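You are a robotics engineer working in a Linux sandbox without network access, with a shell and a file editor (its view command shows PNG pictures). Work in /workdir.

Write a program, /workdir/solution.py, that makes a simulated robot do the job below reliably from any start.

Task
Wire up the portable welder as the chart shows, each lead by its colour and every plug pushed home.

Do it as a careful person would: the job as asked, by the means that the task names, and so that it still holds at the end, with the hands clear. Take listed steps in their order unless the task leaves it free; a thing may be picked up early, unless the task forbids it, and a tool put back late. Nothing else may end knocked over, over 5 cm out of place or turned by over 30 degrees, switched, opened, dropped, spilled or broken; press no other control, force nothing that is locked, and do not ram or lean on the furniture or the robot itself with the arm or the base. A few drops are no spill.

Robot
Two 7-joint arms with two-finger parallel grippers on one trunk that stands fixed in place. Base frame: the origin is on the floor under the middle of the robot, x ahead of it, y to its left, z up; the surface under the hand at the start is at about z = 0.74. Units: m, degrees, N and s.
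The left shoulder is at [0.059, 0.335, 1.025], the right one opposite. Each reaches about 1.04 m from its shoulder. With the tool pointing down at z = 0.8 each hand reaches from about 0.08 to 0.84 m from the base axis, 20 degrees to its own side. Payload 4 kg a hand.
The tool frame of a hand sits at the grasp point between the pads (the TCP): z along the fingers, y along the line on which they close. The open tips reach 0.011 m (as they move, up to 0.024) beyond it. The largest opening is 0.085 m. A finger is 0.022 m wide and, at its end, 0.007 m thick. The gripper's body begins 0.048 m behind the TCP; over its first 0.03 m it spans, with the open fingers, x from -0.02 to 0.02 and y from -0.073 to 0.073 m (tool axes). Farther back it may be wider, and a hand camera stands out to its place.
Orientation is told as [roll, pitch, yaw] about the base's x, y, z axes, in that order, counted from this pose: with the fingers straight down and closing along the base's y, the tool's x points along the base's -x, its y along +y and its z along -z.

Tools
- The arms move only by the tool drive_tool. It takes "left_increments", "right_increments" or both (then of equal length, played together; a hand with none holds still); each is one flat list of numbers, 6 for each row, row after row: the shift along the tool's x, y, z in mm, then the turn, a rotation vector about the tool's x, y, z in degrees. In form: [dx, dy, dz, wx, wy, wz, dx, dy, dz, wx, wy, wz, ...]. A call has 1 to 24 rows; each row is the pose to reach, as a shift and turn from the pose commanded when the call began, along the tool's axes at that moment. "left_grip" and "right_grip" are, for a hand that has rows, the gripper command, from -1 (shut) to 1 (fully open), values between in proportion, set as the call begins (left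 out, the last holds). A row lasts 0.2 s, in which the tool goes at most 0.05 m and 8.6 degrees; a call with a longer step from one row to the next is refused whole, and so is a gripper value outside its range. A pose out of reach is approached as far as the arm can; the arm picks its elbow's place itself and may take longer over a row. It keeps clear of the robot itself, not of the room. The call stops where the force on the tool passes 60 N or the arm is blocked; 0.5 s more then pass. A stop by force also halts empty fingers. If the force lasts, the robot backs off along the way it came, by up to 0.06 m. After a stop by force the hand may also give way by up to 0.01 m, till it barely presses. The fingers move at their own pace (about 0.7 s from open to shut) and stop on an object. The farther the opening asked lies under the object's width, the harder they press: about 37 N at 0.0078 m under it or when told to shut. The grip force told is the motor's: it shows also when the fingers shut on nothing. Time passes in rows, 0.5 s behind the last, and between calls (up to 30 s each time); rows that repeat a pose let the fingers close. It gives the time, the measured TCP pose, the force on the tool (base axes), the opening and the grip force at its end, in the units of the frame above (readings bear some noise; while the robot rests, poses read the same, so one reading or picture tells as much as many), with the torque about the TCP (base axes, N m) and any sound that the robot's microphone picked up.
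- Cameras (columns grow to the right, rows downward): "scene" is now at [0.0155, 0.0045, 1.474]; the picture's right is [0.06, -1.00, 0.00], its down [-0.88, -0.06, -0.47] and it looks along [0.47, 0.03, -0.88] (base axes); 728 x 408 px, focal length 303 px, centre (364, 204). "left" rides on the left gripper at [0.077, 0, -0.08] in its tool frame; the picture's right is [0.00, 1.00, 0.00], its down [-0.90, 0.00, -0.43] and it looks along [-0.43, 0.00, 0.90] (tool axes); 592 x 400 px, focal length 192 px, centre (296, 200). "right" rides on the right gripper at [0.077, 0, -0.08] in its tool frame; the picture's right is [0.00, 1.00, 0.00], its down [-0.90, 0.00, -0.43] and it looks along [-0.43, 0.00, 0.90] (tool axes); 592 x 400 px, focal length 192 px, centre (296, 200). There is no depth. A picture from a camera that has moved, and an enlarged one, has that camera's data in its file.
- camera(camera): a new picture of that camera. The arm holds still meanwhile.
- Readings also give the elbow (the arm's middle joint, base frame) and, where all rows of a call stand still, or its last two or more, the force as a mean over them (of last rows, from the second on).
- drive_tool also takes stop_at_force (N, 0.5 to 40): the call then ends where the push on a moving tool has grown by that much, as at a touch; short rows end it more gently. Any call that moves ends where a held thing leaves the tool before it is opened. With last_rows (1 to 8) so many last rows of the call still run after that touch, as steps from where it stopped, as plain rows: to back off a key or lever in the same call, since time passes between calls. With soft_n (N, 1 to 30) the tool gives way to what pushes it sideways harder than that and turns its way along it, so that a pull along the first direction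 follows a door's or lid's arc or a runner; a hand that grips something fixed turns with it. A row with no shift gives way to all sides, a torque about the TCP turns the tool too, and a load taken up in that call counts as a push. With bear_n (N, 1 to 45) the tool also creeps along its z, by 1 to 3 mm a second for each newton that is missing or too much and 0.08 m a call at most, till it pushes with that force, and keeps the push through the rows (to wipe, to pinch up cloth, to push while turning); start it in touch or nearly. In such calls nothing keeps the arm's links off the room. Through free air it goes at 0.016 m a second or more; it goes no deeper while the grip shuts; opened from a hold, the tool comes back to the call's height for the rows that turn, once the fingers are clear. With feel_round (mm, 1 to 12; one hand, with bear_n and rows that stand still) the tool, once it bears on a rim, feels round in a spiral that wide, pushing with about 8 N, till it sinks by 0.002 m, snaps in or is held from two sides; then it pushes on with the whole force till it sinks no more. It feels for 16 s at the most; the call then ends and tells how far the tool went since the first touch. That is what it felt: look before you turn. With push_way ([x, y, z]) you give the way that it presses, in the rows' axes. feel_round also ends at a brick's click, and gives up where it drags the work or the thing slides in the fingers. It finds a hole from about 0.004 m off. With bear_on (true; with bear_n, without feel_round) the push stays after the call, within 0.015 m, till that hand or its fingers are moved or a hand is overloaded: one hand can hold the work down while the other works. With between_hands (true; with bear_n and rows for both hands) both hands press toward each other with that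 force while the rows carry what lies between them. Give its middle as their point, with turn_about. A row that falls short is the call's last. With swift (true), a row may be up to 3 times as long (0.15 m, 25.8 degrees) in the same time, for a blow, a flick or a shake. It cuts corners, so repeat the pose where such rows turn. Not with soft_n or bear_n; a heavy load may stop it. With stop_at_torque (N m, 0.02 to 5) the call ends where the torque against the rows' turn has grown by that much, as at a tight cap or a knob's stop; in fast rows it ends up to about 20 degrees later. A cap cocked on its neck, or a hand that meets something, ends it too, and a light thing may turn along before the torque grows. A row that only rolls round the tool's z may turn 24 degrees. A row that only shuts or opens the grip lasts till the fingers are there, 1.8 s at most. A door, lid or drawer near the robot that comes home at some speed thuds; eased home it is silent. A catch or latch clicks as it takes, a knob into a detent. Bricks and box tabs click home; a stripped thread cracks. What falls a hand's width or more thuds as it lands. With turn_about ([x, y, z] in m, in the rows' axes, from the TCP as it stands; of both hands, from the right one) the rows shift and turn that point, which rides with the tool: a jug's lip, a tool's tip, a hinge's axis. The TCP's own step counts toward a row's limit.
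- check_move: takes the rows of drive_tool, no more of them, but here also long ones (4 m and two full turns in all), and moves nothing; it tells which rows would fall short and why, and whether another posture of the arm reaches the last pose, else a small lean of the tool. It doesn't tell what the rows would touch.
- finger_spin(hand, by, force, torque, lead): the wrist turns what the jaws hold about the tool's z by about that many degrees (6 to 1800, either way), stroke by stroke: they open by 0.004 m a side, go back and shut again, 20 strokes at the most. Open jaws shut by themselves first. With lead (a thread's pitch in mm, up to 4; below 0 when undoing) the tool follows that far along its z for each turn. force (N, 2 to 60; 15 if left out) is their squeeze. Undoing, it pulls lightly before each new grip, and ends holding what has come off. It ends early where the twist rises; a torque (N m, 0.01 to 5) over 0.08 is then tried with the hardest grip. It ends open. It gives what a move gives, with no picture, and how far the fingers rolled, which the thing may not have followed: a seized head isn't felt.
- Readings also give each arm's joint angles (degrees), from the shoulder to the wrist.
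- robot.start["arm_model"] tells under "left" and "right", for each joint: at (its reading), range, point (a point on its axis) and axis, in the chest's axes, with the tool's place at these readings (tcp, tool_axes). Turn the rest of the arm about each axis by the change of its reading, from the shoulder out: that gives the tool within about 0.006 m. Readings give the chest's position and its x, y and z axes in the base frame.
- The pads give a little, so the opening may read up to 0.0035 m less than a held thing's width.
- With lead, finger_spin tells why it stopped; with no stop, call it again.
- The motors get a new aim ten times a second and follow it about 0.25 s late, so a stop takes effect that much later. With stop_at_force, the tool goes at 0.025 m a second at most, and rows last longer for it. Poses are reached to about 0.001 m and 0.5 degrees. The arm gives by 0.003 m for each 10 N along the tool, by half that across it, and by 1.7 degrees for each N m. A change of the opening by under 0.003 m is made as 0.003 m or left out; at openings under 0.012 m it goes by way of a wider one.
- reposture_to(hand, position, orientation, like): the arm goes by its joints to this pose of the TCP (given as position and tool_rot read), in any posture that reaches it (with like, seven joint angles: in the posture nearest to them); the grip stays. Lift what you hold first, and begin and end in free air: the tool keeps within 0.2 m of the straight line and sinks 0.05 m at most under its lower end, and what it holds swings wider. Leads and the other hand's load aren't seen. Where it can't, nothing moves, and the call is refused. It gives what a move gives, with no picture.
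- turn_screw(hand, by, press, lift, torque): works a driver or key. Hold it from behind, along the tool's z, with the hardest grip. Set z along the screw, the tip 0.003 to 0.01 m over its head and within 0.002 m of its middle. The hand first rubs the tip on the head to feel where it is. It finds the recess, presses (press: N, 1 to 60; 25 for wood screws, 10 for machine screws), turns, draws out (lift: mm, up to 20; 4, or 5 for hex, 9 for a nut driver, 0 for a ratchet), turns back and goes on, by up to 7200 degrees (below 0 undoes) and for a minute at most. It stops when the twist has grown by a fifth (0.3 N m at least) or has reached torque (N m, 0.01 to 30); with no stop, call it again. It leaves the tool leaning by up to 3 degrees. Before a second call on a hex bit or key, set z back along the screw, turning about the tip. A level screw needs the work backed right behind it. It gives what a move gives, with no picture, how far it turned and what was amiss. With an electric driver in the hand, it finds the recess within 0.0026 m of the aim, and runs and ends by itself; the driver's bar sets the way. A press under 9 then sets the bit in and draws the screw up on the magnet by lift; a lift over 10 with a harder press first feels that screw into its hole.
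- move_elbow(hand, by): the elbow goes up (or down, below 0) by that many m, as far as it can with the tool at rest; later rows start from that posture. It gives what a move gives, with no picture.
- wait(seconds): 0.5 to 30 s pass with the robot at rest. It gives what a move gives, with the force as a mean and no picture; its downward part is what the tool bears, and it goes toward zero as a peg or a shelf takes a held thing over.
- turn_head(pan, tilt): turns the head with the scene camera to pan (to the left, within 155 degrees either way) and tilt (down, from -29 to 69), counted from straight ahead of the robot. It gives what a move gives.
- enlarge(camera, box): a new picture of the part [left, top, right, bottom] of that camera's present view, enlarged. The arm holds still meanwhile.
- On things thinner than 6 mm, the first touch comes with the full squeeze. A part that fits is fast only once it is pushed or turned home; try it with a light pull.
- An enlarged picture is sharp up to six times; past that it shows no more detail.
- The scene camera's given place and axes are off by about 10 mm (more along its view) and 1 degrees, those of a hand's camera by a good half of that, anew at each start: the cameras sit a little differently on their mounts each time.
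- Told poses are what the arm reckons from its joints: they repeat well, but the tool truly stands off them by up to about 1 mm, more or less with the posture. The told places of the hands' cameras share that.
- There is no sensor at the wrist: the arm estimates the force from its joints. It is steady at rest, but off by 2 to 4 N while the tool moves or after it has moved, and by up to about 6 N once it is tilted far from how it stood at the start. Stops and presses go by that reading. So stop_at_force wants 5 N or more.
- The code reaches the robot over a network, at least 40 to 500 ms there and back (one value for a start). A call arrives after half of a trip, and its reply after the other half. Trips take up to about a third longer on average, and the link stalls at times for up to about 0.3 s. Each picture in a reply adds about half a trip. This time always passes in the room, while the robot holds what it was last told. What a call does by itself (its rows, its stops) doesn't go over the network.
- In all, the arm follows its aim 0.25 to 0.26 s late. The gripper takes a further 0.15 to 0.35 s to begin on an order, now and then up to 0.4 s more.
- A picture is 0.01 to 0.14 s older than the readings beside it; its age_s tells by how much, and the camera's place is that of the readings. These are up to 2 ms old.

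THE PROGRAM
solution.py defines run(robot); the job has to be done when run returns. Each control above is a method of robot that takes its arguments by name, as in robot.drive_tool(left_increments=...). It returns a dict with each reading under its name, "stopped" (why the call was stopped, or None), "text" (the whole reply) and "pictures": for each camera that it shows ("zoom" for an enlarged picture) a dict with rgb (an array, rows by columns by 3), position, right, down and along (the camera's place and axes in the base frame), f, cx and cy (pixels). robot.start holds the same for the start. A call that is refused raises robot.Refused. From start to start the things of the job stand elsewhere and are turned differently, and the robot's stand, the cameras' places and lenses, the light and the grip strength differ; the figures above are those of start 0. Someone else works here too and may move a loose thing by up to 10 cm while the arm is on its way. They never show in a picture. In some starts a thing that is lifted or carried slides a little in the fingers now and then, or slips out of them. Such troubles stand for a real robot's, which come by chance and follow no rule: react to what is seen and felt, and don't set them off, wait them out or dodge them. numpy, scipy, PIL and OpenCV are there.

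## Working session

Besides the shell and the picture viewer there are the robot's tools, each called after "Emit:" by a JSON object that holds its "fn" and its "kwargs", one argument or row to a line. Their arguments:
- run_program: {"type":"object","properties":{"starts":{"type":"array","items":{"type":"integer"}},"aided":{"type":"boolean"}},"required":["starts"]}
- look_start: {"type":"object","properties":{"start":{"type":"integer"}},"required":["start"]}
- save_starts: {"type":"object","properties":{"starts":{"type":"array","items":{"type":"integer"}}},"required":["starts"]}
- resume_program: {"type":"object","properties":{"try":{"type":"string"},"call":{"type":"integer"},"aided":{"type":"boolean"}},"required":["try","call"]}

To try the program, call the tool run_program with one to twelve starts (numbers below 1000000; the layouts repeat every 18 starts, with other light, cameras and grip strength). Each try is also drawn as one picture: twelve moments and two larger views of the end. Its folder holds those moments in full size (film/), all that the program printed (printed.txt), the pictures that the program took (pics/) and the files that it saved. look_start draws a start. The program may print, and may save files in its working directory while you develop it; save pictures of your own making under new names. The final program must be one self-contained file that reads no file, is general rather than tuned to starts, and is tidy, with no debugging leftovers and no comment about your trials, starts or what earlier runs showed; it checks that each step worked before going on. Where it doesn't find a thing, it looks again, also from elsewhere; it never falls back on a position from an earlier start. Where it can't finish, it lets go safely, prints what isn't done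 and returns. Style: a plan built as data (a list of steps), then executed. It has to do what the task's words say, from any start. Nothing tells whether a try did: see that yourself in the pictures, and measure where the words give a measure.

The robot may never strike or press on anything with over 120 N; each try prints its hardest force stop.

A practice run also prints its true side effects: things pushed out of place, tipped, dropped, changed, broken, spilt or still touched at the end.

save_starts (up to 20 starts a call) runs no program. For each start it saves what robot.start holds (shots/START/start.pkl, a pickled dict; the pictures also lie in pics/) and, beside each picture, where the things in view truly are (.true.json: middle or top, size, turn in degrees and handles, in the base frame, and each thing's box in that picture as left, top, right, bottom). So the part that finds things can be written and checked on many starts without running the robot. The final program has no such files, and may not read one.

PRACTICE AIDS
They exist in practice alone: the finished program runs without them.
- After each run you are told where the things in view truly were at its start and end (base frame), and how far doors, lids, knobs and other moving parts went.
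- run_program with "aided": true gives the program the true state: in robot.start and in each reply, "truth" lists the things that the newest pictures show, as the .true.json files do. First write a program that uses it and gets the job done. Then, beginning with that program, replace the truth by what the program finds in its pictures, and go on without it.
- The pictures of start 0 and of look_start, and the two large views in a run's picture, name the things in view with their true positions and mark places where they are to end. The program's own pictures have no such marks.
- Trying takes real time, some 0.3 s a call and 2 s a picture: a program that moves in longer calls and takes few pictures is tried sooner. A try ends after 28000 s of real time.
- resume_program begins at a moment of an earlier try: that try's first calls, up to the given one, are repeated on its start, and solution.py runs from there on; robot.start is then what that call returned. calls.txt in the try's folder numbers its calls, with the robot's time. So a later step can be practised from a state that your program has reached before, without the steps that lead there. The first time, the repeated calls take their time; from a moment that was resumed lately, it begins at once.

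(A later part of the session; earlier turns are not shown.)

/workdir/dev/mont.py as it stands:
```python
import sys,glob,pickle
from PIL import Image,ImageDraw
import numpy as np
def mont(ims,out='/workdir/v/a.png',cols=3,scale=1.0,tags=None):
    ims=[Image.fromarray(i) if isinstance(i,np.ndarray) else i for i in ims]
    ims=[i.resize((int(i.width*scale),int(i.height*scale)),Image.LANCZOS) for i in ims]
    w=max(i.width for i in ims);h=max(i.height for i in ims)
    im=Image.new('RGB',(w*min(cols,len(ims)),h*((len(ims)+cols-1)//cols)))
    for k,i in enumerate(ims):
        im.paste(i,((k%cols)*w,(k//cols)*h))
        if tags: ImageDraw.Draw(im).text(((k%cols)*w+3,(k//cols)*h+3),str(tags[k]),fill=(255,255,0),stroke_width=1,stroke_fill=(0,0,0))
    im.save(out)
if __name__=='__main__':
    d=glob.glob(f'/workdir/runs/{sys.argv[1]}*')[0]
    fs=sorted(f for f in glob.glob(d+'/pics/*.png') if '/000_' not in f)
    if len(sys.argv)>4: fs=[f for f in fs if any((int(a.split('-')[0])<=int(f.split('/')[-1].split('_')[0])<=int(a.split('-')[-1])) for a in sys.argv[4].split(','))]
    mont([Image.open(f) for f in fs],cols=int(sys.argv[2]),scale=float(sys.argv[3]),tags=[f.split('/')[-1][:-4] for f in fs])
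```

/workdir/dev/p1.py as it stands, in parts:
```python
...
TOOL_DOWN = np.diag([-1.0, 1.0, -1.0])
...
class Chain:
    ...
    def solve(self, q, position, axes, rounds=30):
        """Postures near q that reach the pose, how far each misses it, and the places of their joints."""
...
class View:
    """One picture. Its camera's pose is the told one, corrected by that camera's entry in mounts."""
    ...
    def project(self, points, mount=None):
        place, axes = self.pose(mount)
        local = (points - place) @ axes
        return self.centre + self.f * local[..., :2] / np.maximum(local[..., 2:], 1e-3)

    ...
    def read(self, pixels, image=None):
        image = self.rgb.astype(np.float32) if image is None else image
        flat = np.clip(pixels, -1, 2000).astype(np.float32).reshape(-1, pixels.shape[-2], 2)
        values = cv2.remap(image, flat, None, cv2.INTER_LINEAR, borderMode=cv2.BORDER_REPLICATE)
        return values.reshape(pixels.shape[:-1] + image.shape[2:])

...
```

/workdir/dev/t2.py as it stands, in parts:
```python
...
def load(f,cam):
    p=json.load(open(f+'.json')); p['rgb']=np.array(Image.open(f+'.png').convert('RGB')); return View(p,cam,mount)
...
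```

```bash
cd /workdir/dev; cat > lv.py <<'E'
import pickle,sys,json,glob
import numpy as np
sys.path.insert(0,'/workdir/dev')
from mont import mont
def loadv(run):
    d=glob.glob(f'/workdir/runs/{run}')[0]
    return pickle.load(open(d+'/views.pkl','rb'))
E
python3 -c "
from lv import *
V=loadv('008_start0'); print(len(V))
mont([v['rgb'] for v in V[-4:]],cols=2,scale=1.0)
"
```

```text
17
```

View /workdir/v/a.png

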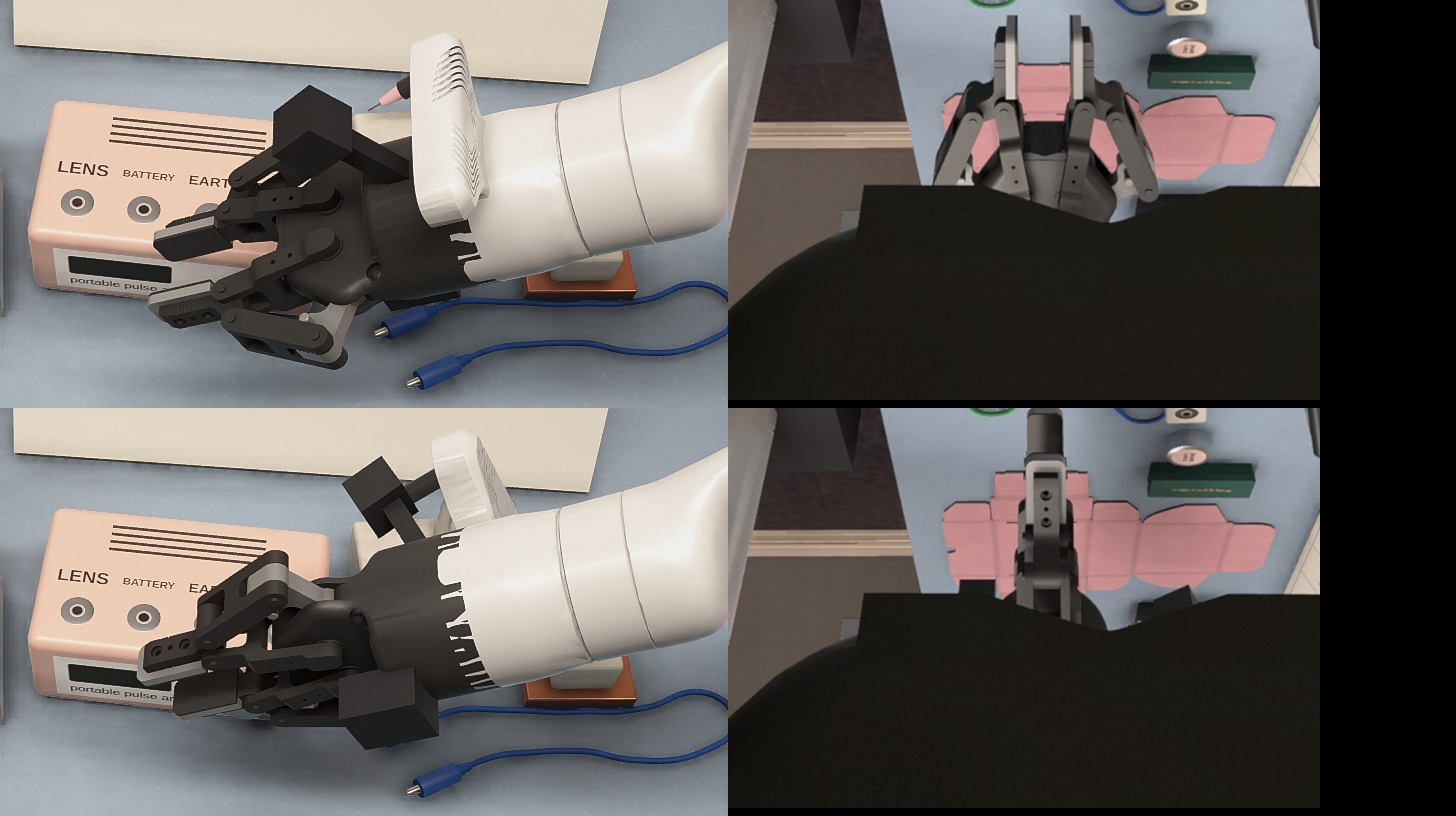

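```bash
cd /workdir/dev; cat > g1.py <<'E'
from lv import *
exec(open('p1.py').read())
V=loadv('008_start0')
mounts=pickle.load(open('cal0.pkl','rb'))
print(type(mounts), mounts if not isinstance(mounts,dict) else list(mounts))
def tool(v):
    s=v['state']; return np.array(s['right_position']),Rot.from_euler('xyz',s['right_tool_rot'],degrees=True).as_matrix()@TOOL_DOWN
M={c:np.zeros(6) for c in('scene','left','right')}
vs=[View(v,v['cam'],M) for v in V[-4:]]
def ray(i,px):
    p,w=vs[i].ray(px); P,R=tool(V[-4+i]); return R.T@(p-P),R.T@w
def tri(obs):
    A=0;b=0
    for i,px in obs:
        p,w=ray(i,px); N=np.eye(3)-np.outer(w,w); A=A+N;b=b+N@p
    x=np.linalg.solve(A,b); return x.round(3)
print('cam',tri([(0,(312,125)),(2,(380,490-408))]))
print('box',tri([(0,(425,285)),(2,(390,708-408))]))
for i in range(4): print(ray(i,(300,200))[0].round(3))
E
python3 g1.py
```

```text
<class 'tuple'> ({'scene': array([ 0.00214433, -0.0065205 , -0.01345996,  0.00359855, -0.0072033 ,
       -0.00691762]), 'left': array([-0.00504983,  0.0003039 ,  0.00012286,  0.00080574, -0.00642727,
        0.00253495]), 'right': array([-0.00244805,  0.00513389, -0.00692185, -0.00342811,  0.01348624,
       -0.00182127])}, array([[ 0.42388824,  0.27329606,  0.78972909],
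       [ 0.44045571,  0.16499394,  0.76847161],
       [ 0.46760095,  0.07867801,  0.81226903],
       [ 0.46533669,  0.03676034,  0.81231736],
       [ 0.46306559, -0.00513087,  0.81232088],
       [ 0.46086617, -0.04705585,  0.81219653],
       [ 0.4969907 , -0.14397121,  0.78007825],
       [ 0.48676826, -0.2497589 ,  0.77996776]]))
cam [ 0.07  -0.001 -0.097]
box [-0.059 -0.011 -0.101]
[ 0.482 -0.344 -0.274]
[ 0.491 -0.     0.397]
[-0.346 -0.482 -0.272]
[-0.001 -0.491  0.399]
```

```bash
cd /workdir/dev; cat >> g1.py <<'E'
M.update(mounts[0])
import itertools
ims=[v['rgb'].copy() for v in V[-4:]]
ims=[cv2.resize(i,None,fx=1.3,fy=1.3) for i in ims]
BOX=[((-.011,.011),(-.025,.025),(-.016,.024)),((-.02,.02),(-.062,.062),(-.085,-.016)),((-.04,.04),(-.043,.043),(-.16,-.055)),((0.06,.097),(-.017,.017),(-.115,-.078)),((-.076,-.042),(-.026,.026),(-.125,-.083)),((.04,.08),(-.047,.047),(-.175,-.145))]
for i in range(4):
    P,R=tool(V[-4+i])
    for b in BOX:
        c=np.array(list(itertools.product(*b)))
        px=vs[i].project(P+c@R.T)*1.3
        for a in range(8):
            for k in(1,2,4):
                if not a&k: cv2.line(ims[i],tuple(px[a].astype(int)),tuple(px[a|k].astype(int)),(0,255,0),1)
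mont(ims,cols=2)
E
python3 g1.py >/dev/null
```

```text
(no output)
```

View /workdir/v/a.png

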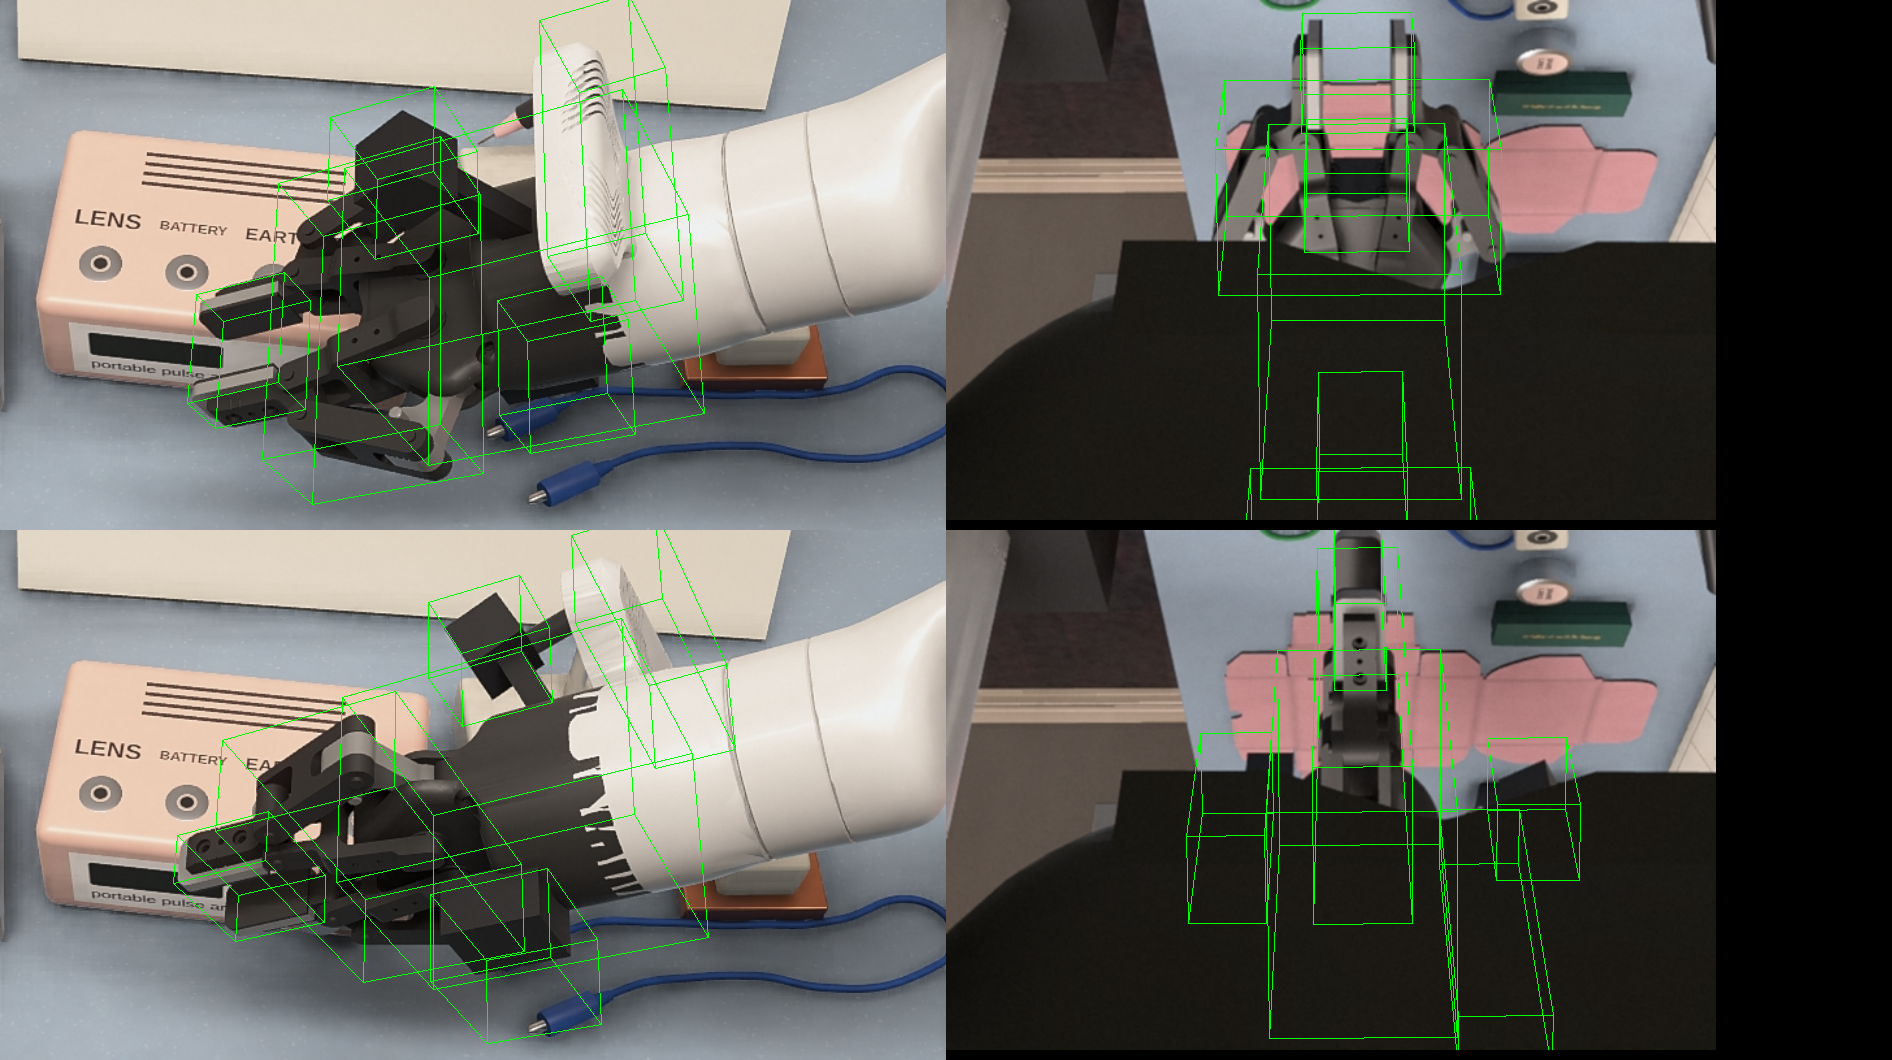

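```bash
cd /workdir/dev; python3 -c "
import pickle
from lv import *
for r in ('006','007'):
    S=pickle.load(open(f'../runs/{r}_start0/shots.pkl','rb')); print(r,len(S),type(S), [k for k in (S[0] if isinstance(S,list) else S)][:30] if not isinstance(S[0],tuple) else [type(x) for x in S[0]])
"; sed -n 1,60p base.py | head -50; python3 mont.py 007 4 0.75
```

```text
006 12 <class 'list'> ['position', 'right', 'down', 'along', 'f', 'cx', 'cy', 'age_s', 'rgb', 'cam', 'tag', 'r', 'truth']
007 22 <class 'list'> ['position', 'right', 'down', 'along', 'f', 'cx', 'cy', 'age_s', 'rgb', 'cam', 'tag', 'r', 'truth']
import cv2, pickle
R0=np.diag([-1.,1.,-1.])
class Hand:
    def __init__(s,robot,name,log):
        s.robot=robot; s.name=name; s.log=log
        s.kin=Kin(robot.start['arm_model'][name],np.array(robot.start['chest position']))
    @property
    def r(s): return s.log['r']
    @property
    def p(s): return np.array(s.r[s.name+'_position'])
    @property
    def R(s): return Rot.from_euler('xyz',s.r[s.name+'_tool_rot'],degrees=True).as_matrix()@R0
    @property
    def q(s): return np.radians(s.r[s.name+'_joint angles'])
    def show(s,tag=''):
        n=s.name; r=s.r
        print(tag,n[0],'t',r['time_s'],'p',r[n+'_position'],'F',r[n+'_ft_force'],'T',r[n+'_wrist_torque'],'w',r[n+'_gripper_width'],'g',r[n+'_grasp_force'],'q',np.round(r[n+'_joint angles']).astype(int).tolist(),'stop',r['stopped'],[l for l in r['text'].split('\n') if not l.startswith(('left_','right_','chest','head','time_s','left joints','right joints'))])
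    def go(s,p,R=None,grip=None,step=0.03,turn=7.,hold=0,**kw):
        R=s.R if R is None else R
        while True:
            p0,Ra=s.p,s.R
            d=Ra.T@(np.array(p)-p0); w=np.degrees(Rot.from_matrix(Ra.T@R).as_rotvec())
            n=max(1,int(np.ceil(max(np.linalg.norm(d)/step,np.linalg.norm(w)/turn))))
            rows=[np.r_[d*1000,w]*(i/n) for i in range(1,min(n,24)+1)]
            rows=(rows+[rows[-1]]*hold)[:24]
            a={s.name+'_increments':[float(v) for v in np.ravel(rows)]}
            if grip is not None: a[s.name+'_grip']=float(np.clip(grip/0.085*2-1,-1,1))
            s.log['r']=s.robot.drive_tool(**a,**kw)
            if n<=24 or s.r['stopped']: return s.r
    def posture(s,p,R,like=None):
        a=dict(hand=s.name,position=[float(v) for v in p],orientation=[float(v) for v in Rot.from_matrix(R@R0.T).as_euler('xyz',degrees=True)])
        if like is not None: a['like']=[float(v) for v in np.degrees(like)]
        s.log['r']=s.robot.reposture_to(**a)
SHOTS=[]
def shot(robot,cam,log,box=None,tag=''):
    r=robot.camera(camera=cam) if box is None else robot.enlarge(camera=cam,box=[float(b) for b in box])
    p=dict(list(r['pictures'].values())[0]); p['cam']=cam; p['tag']=tag; p['r']={k:v for k,v in log['r'].items() if k not in('pictures','arm_model')}; p['truth']=r.get('truth')
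    SHOTS.append(p); return p
def proj(p,X):
    d=np.asarray(X)-p['position']; z=d@p['along']
    return np.stack([p['cx']+p['f']*(d@p['right'])/z,p['cy']+p['f']*(d@p['down'])/z],-1)
def zoom(robot,cam,log,X,k,tag=''):
    st=robot.start['pictures'][cam]; p=dict(st)
    if cam!='scene':
        def pose(r): return np.array(r[cam+'_position']),Rot.from_euler('xyz',r[cam+'_tool_rot'],degrees=True).as_matrix()@R0
        p0,Ra=pose(robot.start); p1,Rb=pose(log['r']); M=Rb@Ra.T
        p['position']=p1+M@(st['position']-p0)
        for a in('right','down','along'): p[a]=M@st[a]
    H,W=st['rgb'].shape[:2]; u,v=proj(p,X); w,h=W/k/2,H/k/2
    u=np.clip(u,w,W-w); v=np.clip(v,h,H-h)
```

View /workdir/v/a.png

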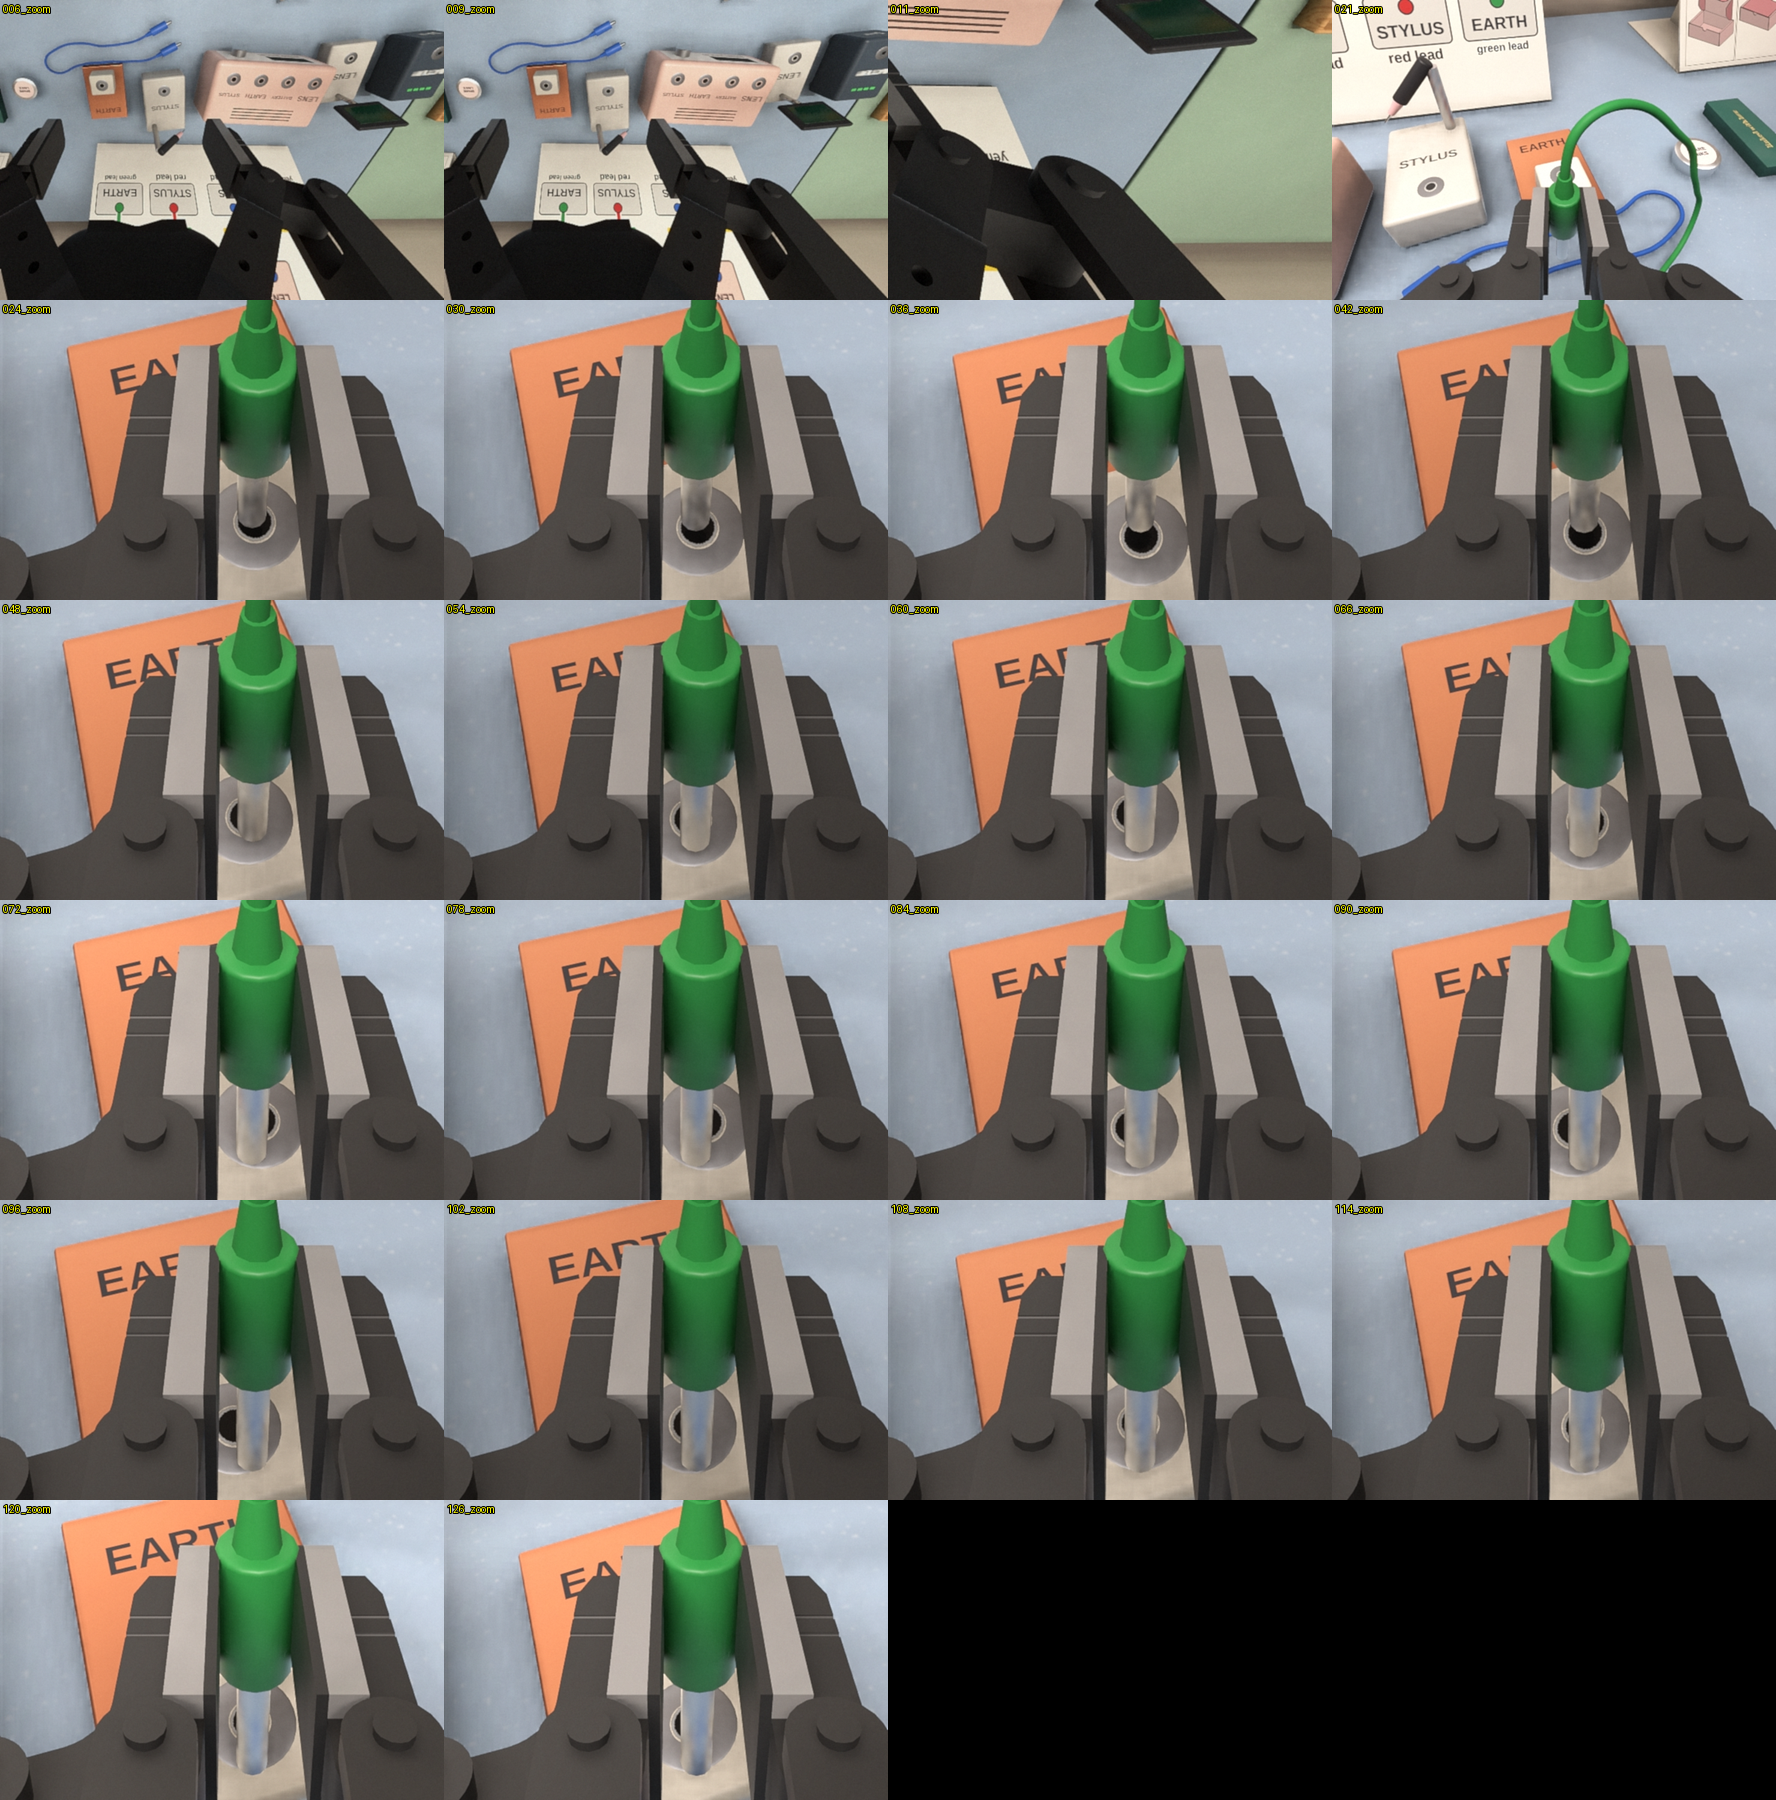

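```bash
cd /workdir/dev; python3 -c "
import pickle
from lv import *
ims=[]
for s in (7,15):
    V=loadv(f'008_start{s}'); ims+=[v['rgb'] for v in V[:9]]
mont(ims,cols=3,scale=0.8)
st=pickle.load(open('../shots/0/start.pkl','rb'))
print(st['arm_model']['left']['range'],st['arm_model']['left']['point'],st['arm_model']['left']['tcp'])
"
```

```text
[[-175.0, 175.0], [-126.0, 126.0], [-175.0, 175.0], [2.0, 145.0], [-175.0, 175.0], [-117.0, 117.0], [-175.0, 175.0]] [[0.06, 0.33, -0.1284], [0.059, 0.3353, 0.0], [0.1426, 0.3579, 0.1918], [0.2249, 0.3687, 0.3852], [0.4043, 0.269, 0.3485], [0.4967, 0.221, 0.329], [0.4965, 0.2208, 0.1615]] [0.4965, 0.2208, 0.0195]
```

View /workdir/v/a.png

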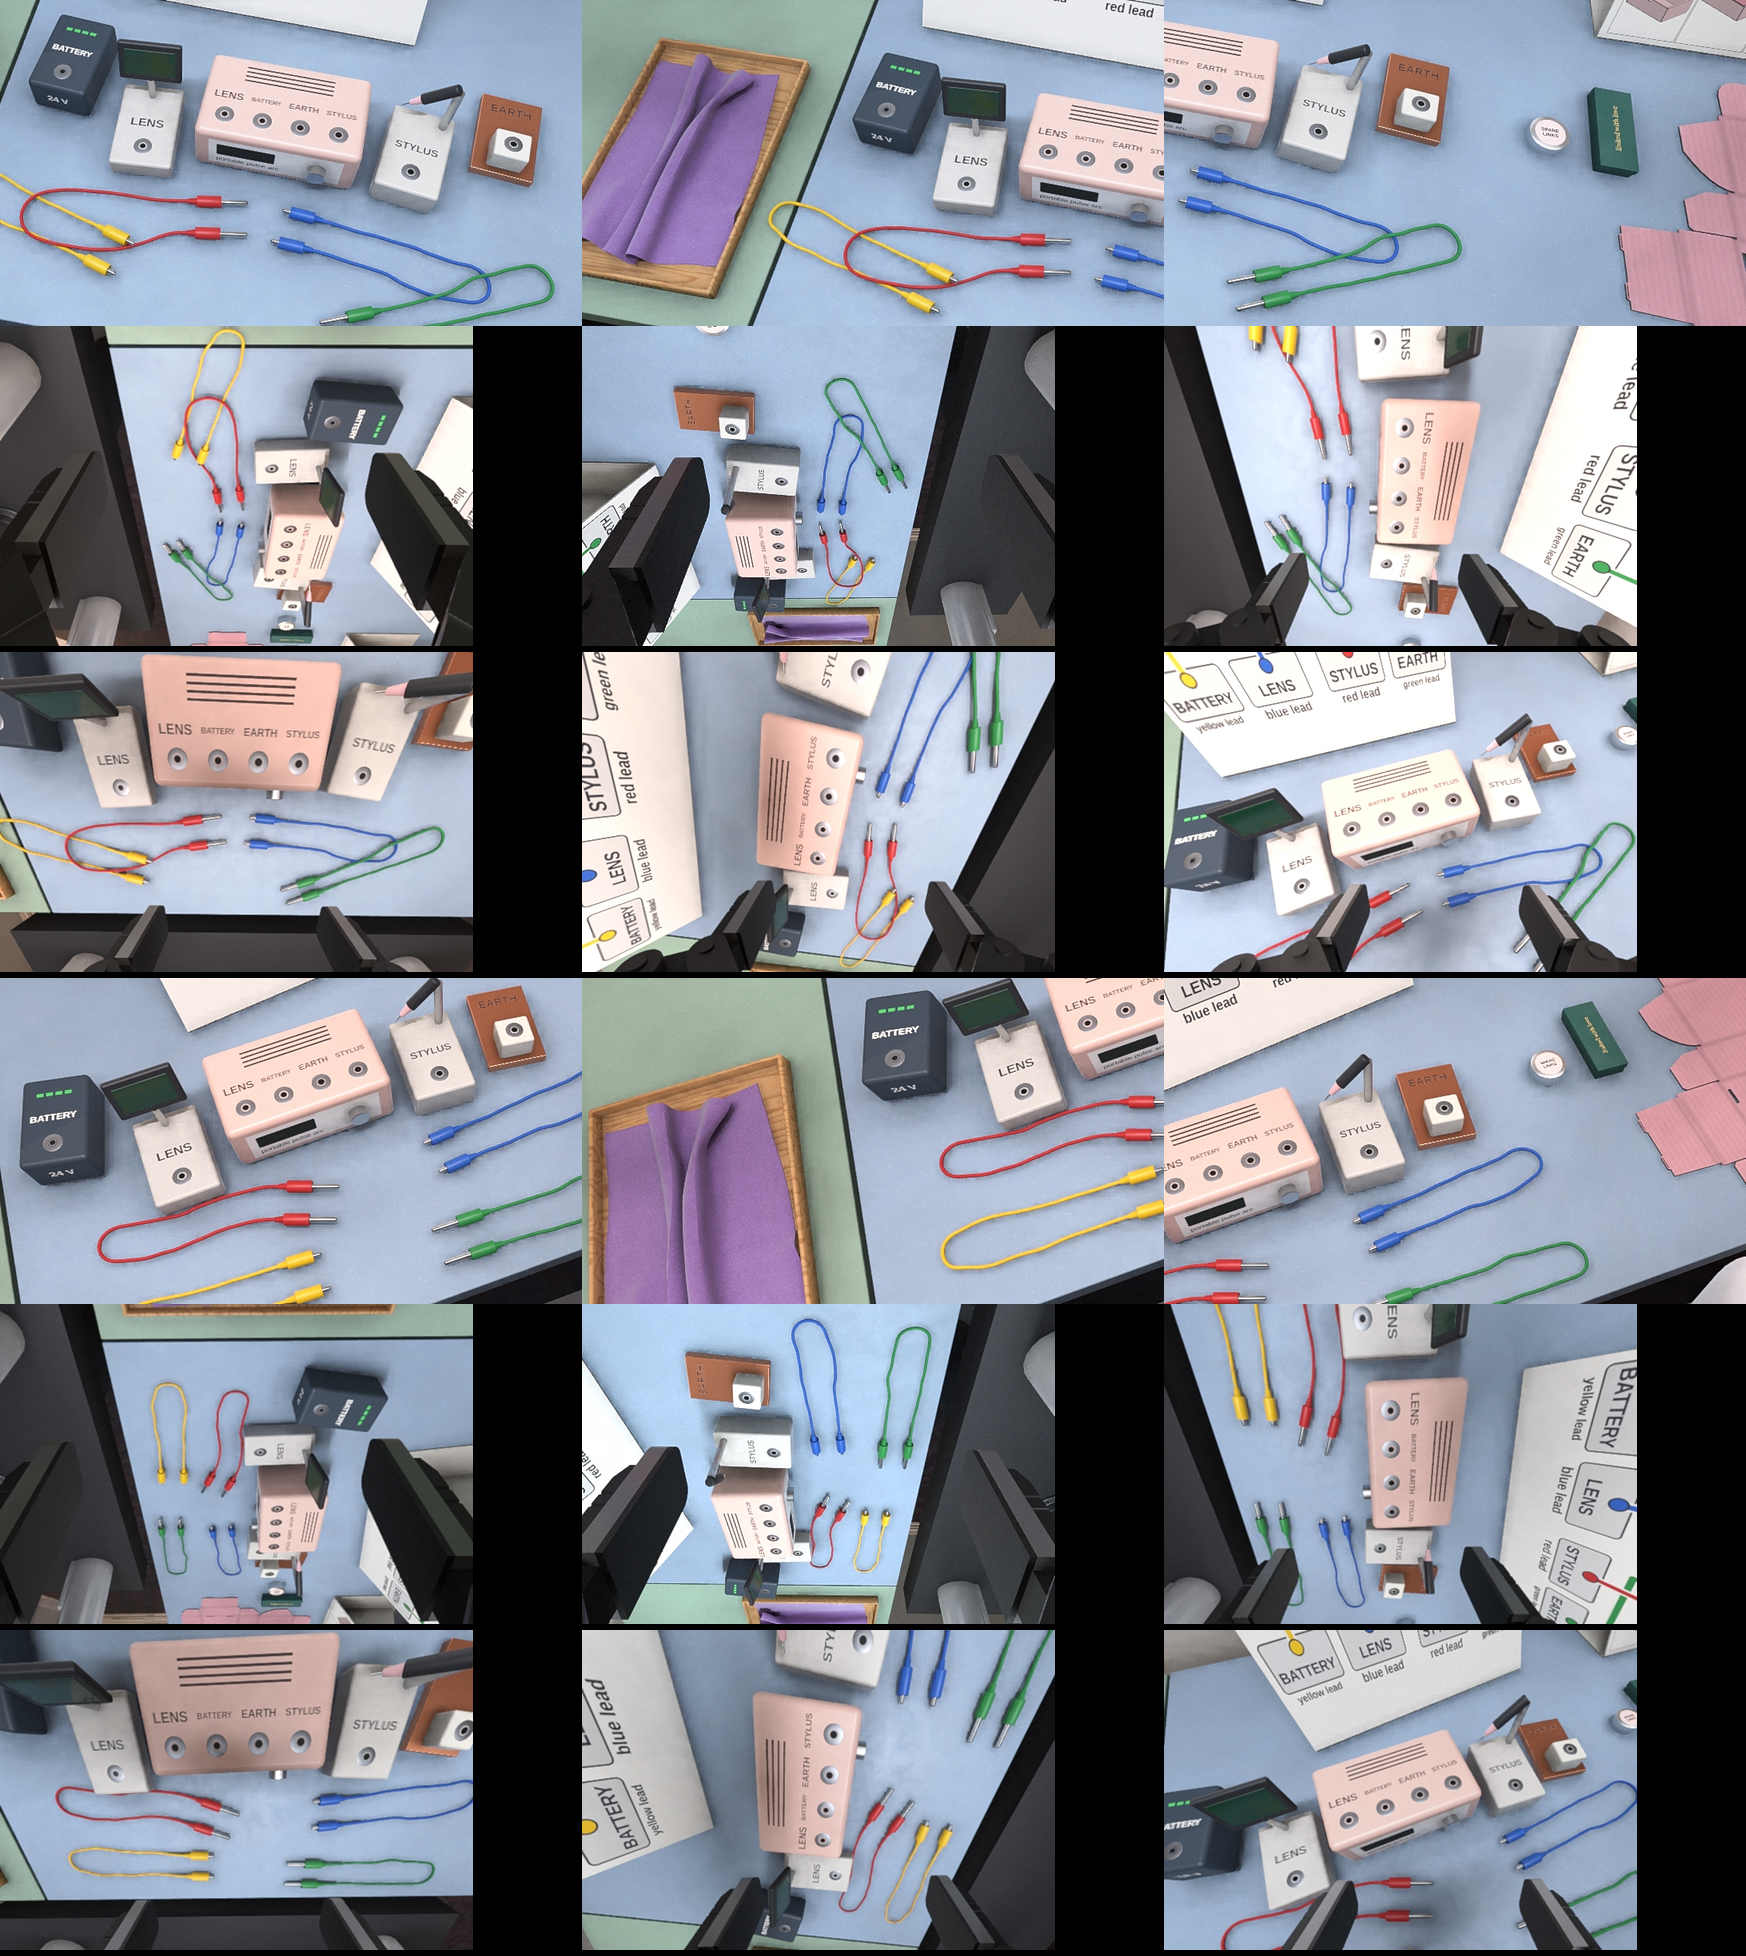

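```bash
cd /workdir/dev; ls ../runs/002_start1/pics | grep png; python3 -c "
from lv import *
from PIL import Image
ims=[Image.open(f'../shots/{s}/pics/000_scene.png') for s in (0,4,8,13)]
mont(ims,cols=2,scale=1)
import json
t=json.load(open('../shots/0/pics/000_scene.true.json'))
for x in (t if isinstance(t,list) else t.get('things',t)): print(str(x)[:260])
"
```

```text
000_left.png
000_right.png
000_scene.png
{'name': 'yellow lead', 'centre': [0.295, 0.31, 0.744], 'corners': [[0.276, 0.396, 0.742], [0.283, 0.208, 0.747], [0.324, 0.212, 0.747], [0.301, 0.398, 0.742]], 'top_z': 0.747, 'box': [222, 228, 294, 248]}
{'name': 'yellow plug', 'centre': [0.285, 0.187, 0.747], 'size': [0.014, 0.014, 0.048], 'yaw': 66.0, 'tilt': 89, 'foot_top_z': [0.74, 0.754], 'box': [293, 241, 311, 247]}
{'name': 'yellow plug', 'centre': [0.326, 0.19, 0.747], 'size': [0.014, 0.014, 0.048], 'yaw': -172.0, 'tilt': 90, 'foot_top_z': [0.74, 0.754], 'box': [294, 227, 312, 232]}
{'name': 'blue lead', 'centre': [0.445, -0.263, 0.743], 'corners': [[0.409, -0.175, 0.747], [0.448, -0.35, 0.742], [0.474, -0.347, 0.742], [0.444, -0.155, 0.747]], 'top_z': 0.747, 'box': [433, 192, 503, 210]}
{'name': 'blue plug', 'centre': [0.398, -0.156, 0.747], 'size': [0.014, 0.014, 0.048], 'yaw': -146.0, 'tilt': 90, 'foot_top_z': [0.74, 0.754], 'box': [425, 209, 441, 218]}
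{'name': 'blue plug', 'centre': [0.433, -0.137, 0.747], 'size': [0.014, 0.014, 0.048], 'yaw': -142.0, 'tilt': 90, 'foot_top_z': [0.74, 0.754], 'box': [418, 198, 433, 206]}
{'name': 'red lead', 'centre': [0.293, 0.185, 0.743], 'corners': [[0.257, 0.266, 0.742], [0.299, 0.081, 0.747], [0.338, 0.093, 0.747], [0.284, 0.275, 0.742]], 'top_z': 0.747, 'box': [266, 227, 342, 255]}
{'name': 'red plug', 'centre': [0.307, 0.05, 0.747], 'size': [0.014, 0.014, 0.068], 'yaw': -77.0, 'tilt': 90, 'foot_top_z': [0.74, 0.754], 'box': [342, 236, 368, 244]}
{'name': 'red plug', 'centre': [0.346, 0.062, 0.747], 'size': [0.014, 0.014, 0.068], 'yaw': -2.0, 'tilt': 90, 'foot_top_z': [0.74, 0.754], 'box': [339, 223, 364, 230]}
{'name': 'green lead', 'centre': [0.308, -0.245, 0.743], 'corners': [[0.28, -0.146, 0.747], [0.302, -0.334, 0.742], [0.332, -0.327, 0.742], [0.32, -0.142, 0.747]], 'top_z': 0.747, 'box': [429, 237, 504, 257]}
{'name': 'green plug', 'centre': [0.278, -0.114, 0.747], 'size': [0.014, 0.014, 0.068], 'yaw': -10.0, 'tilt': 90, 'foot_top_z': [0.74, 0.754], 'box': [404, 252, 431, 257]}
{'name': 'green plug', 'centre': [0.318, -0.11, 0.747], 'size': [0.014, 0.014, 0.068], 'yaw': -5.0, 'tilt': 90, 'foot_top_z': [0.74, 0.754], 'box': [403, 237, 429, 243]}
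{'name': 'stylus stand', 'centre': [0.527, -0.141, 0.797], 'size': [0.072, 0.11, 0.114], 'yaw': -83.0, 'tilt': 0, 'foot_top_z': [0.74, 0.854], 'box': [412, 138, 443, 191]}
{'name': 'lens stand', 'centre': [0.471, 0.169, 0.795], 'size': [0.072, 0.112, 0.109], 'yaw': -83.0, 'tilt': 0, 'foot_top_z': [0.74, 0.849], 'box': [301, 146, 332, 202]}
{'name': 'battery pack', 'centre': [0.455, 0.277, 0.765], 'size': [0.072, 0.11, 0.05], 'yaw': -84.0, 'tilt': 0, 'foot_top_z': [0.74, 0.79], 'box': [262, 163, 295, 204]}
{'name': 'earth block', 'centre': [0.516, -0.248, 0.76], 'size': [0.072, 0.11, 0.04], 'yaw': -86.0, 'tilt': 0, 'foot_top_z': [0.74, 0.78], 'box': [448, 163, 479, 197]}
```

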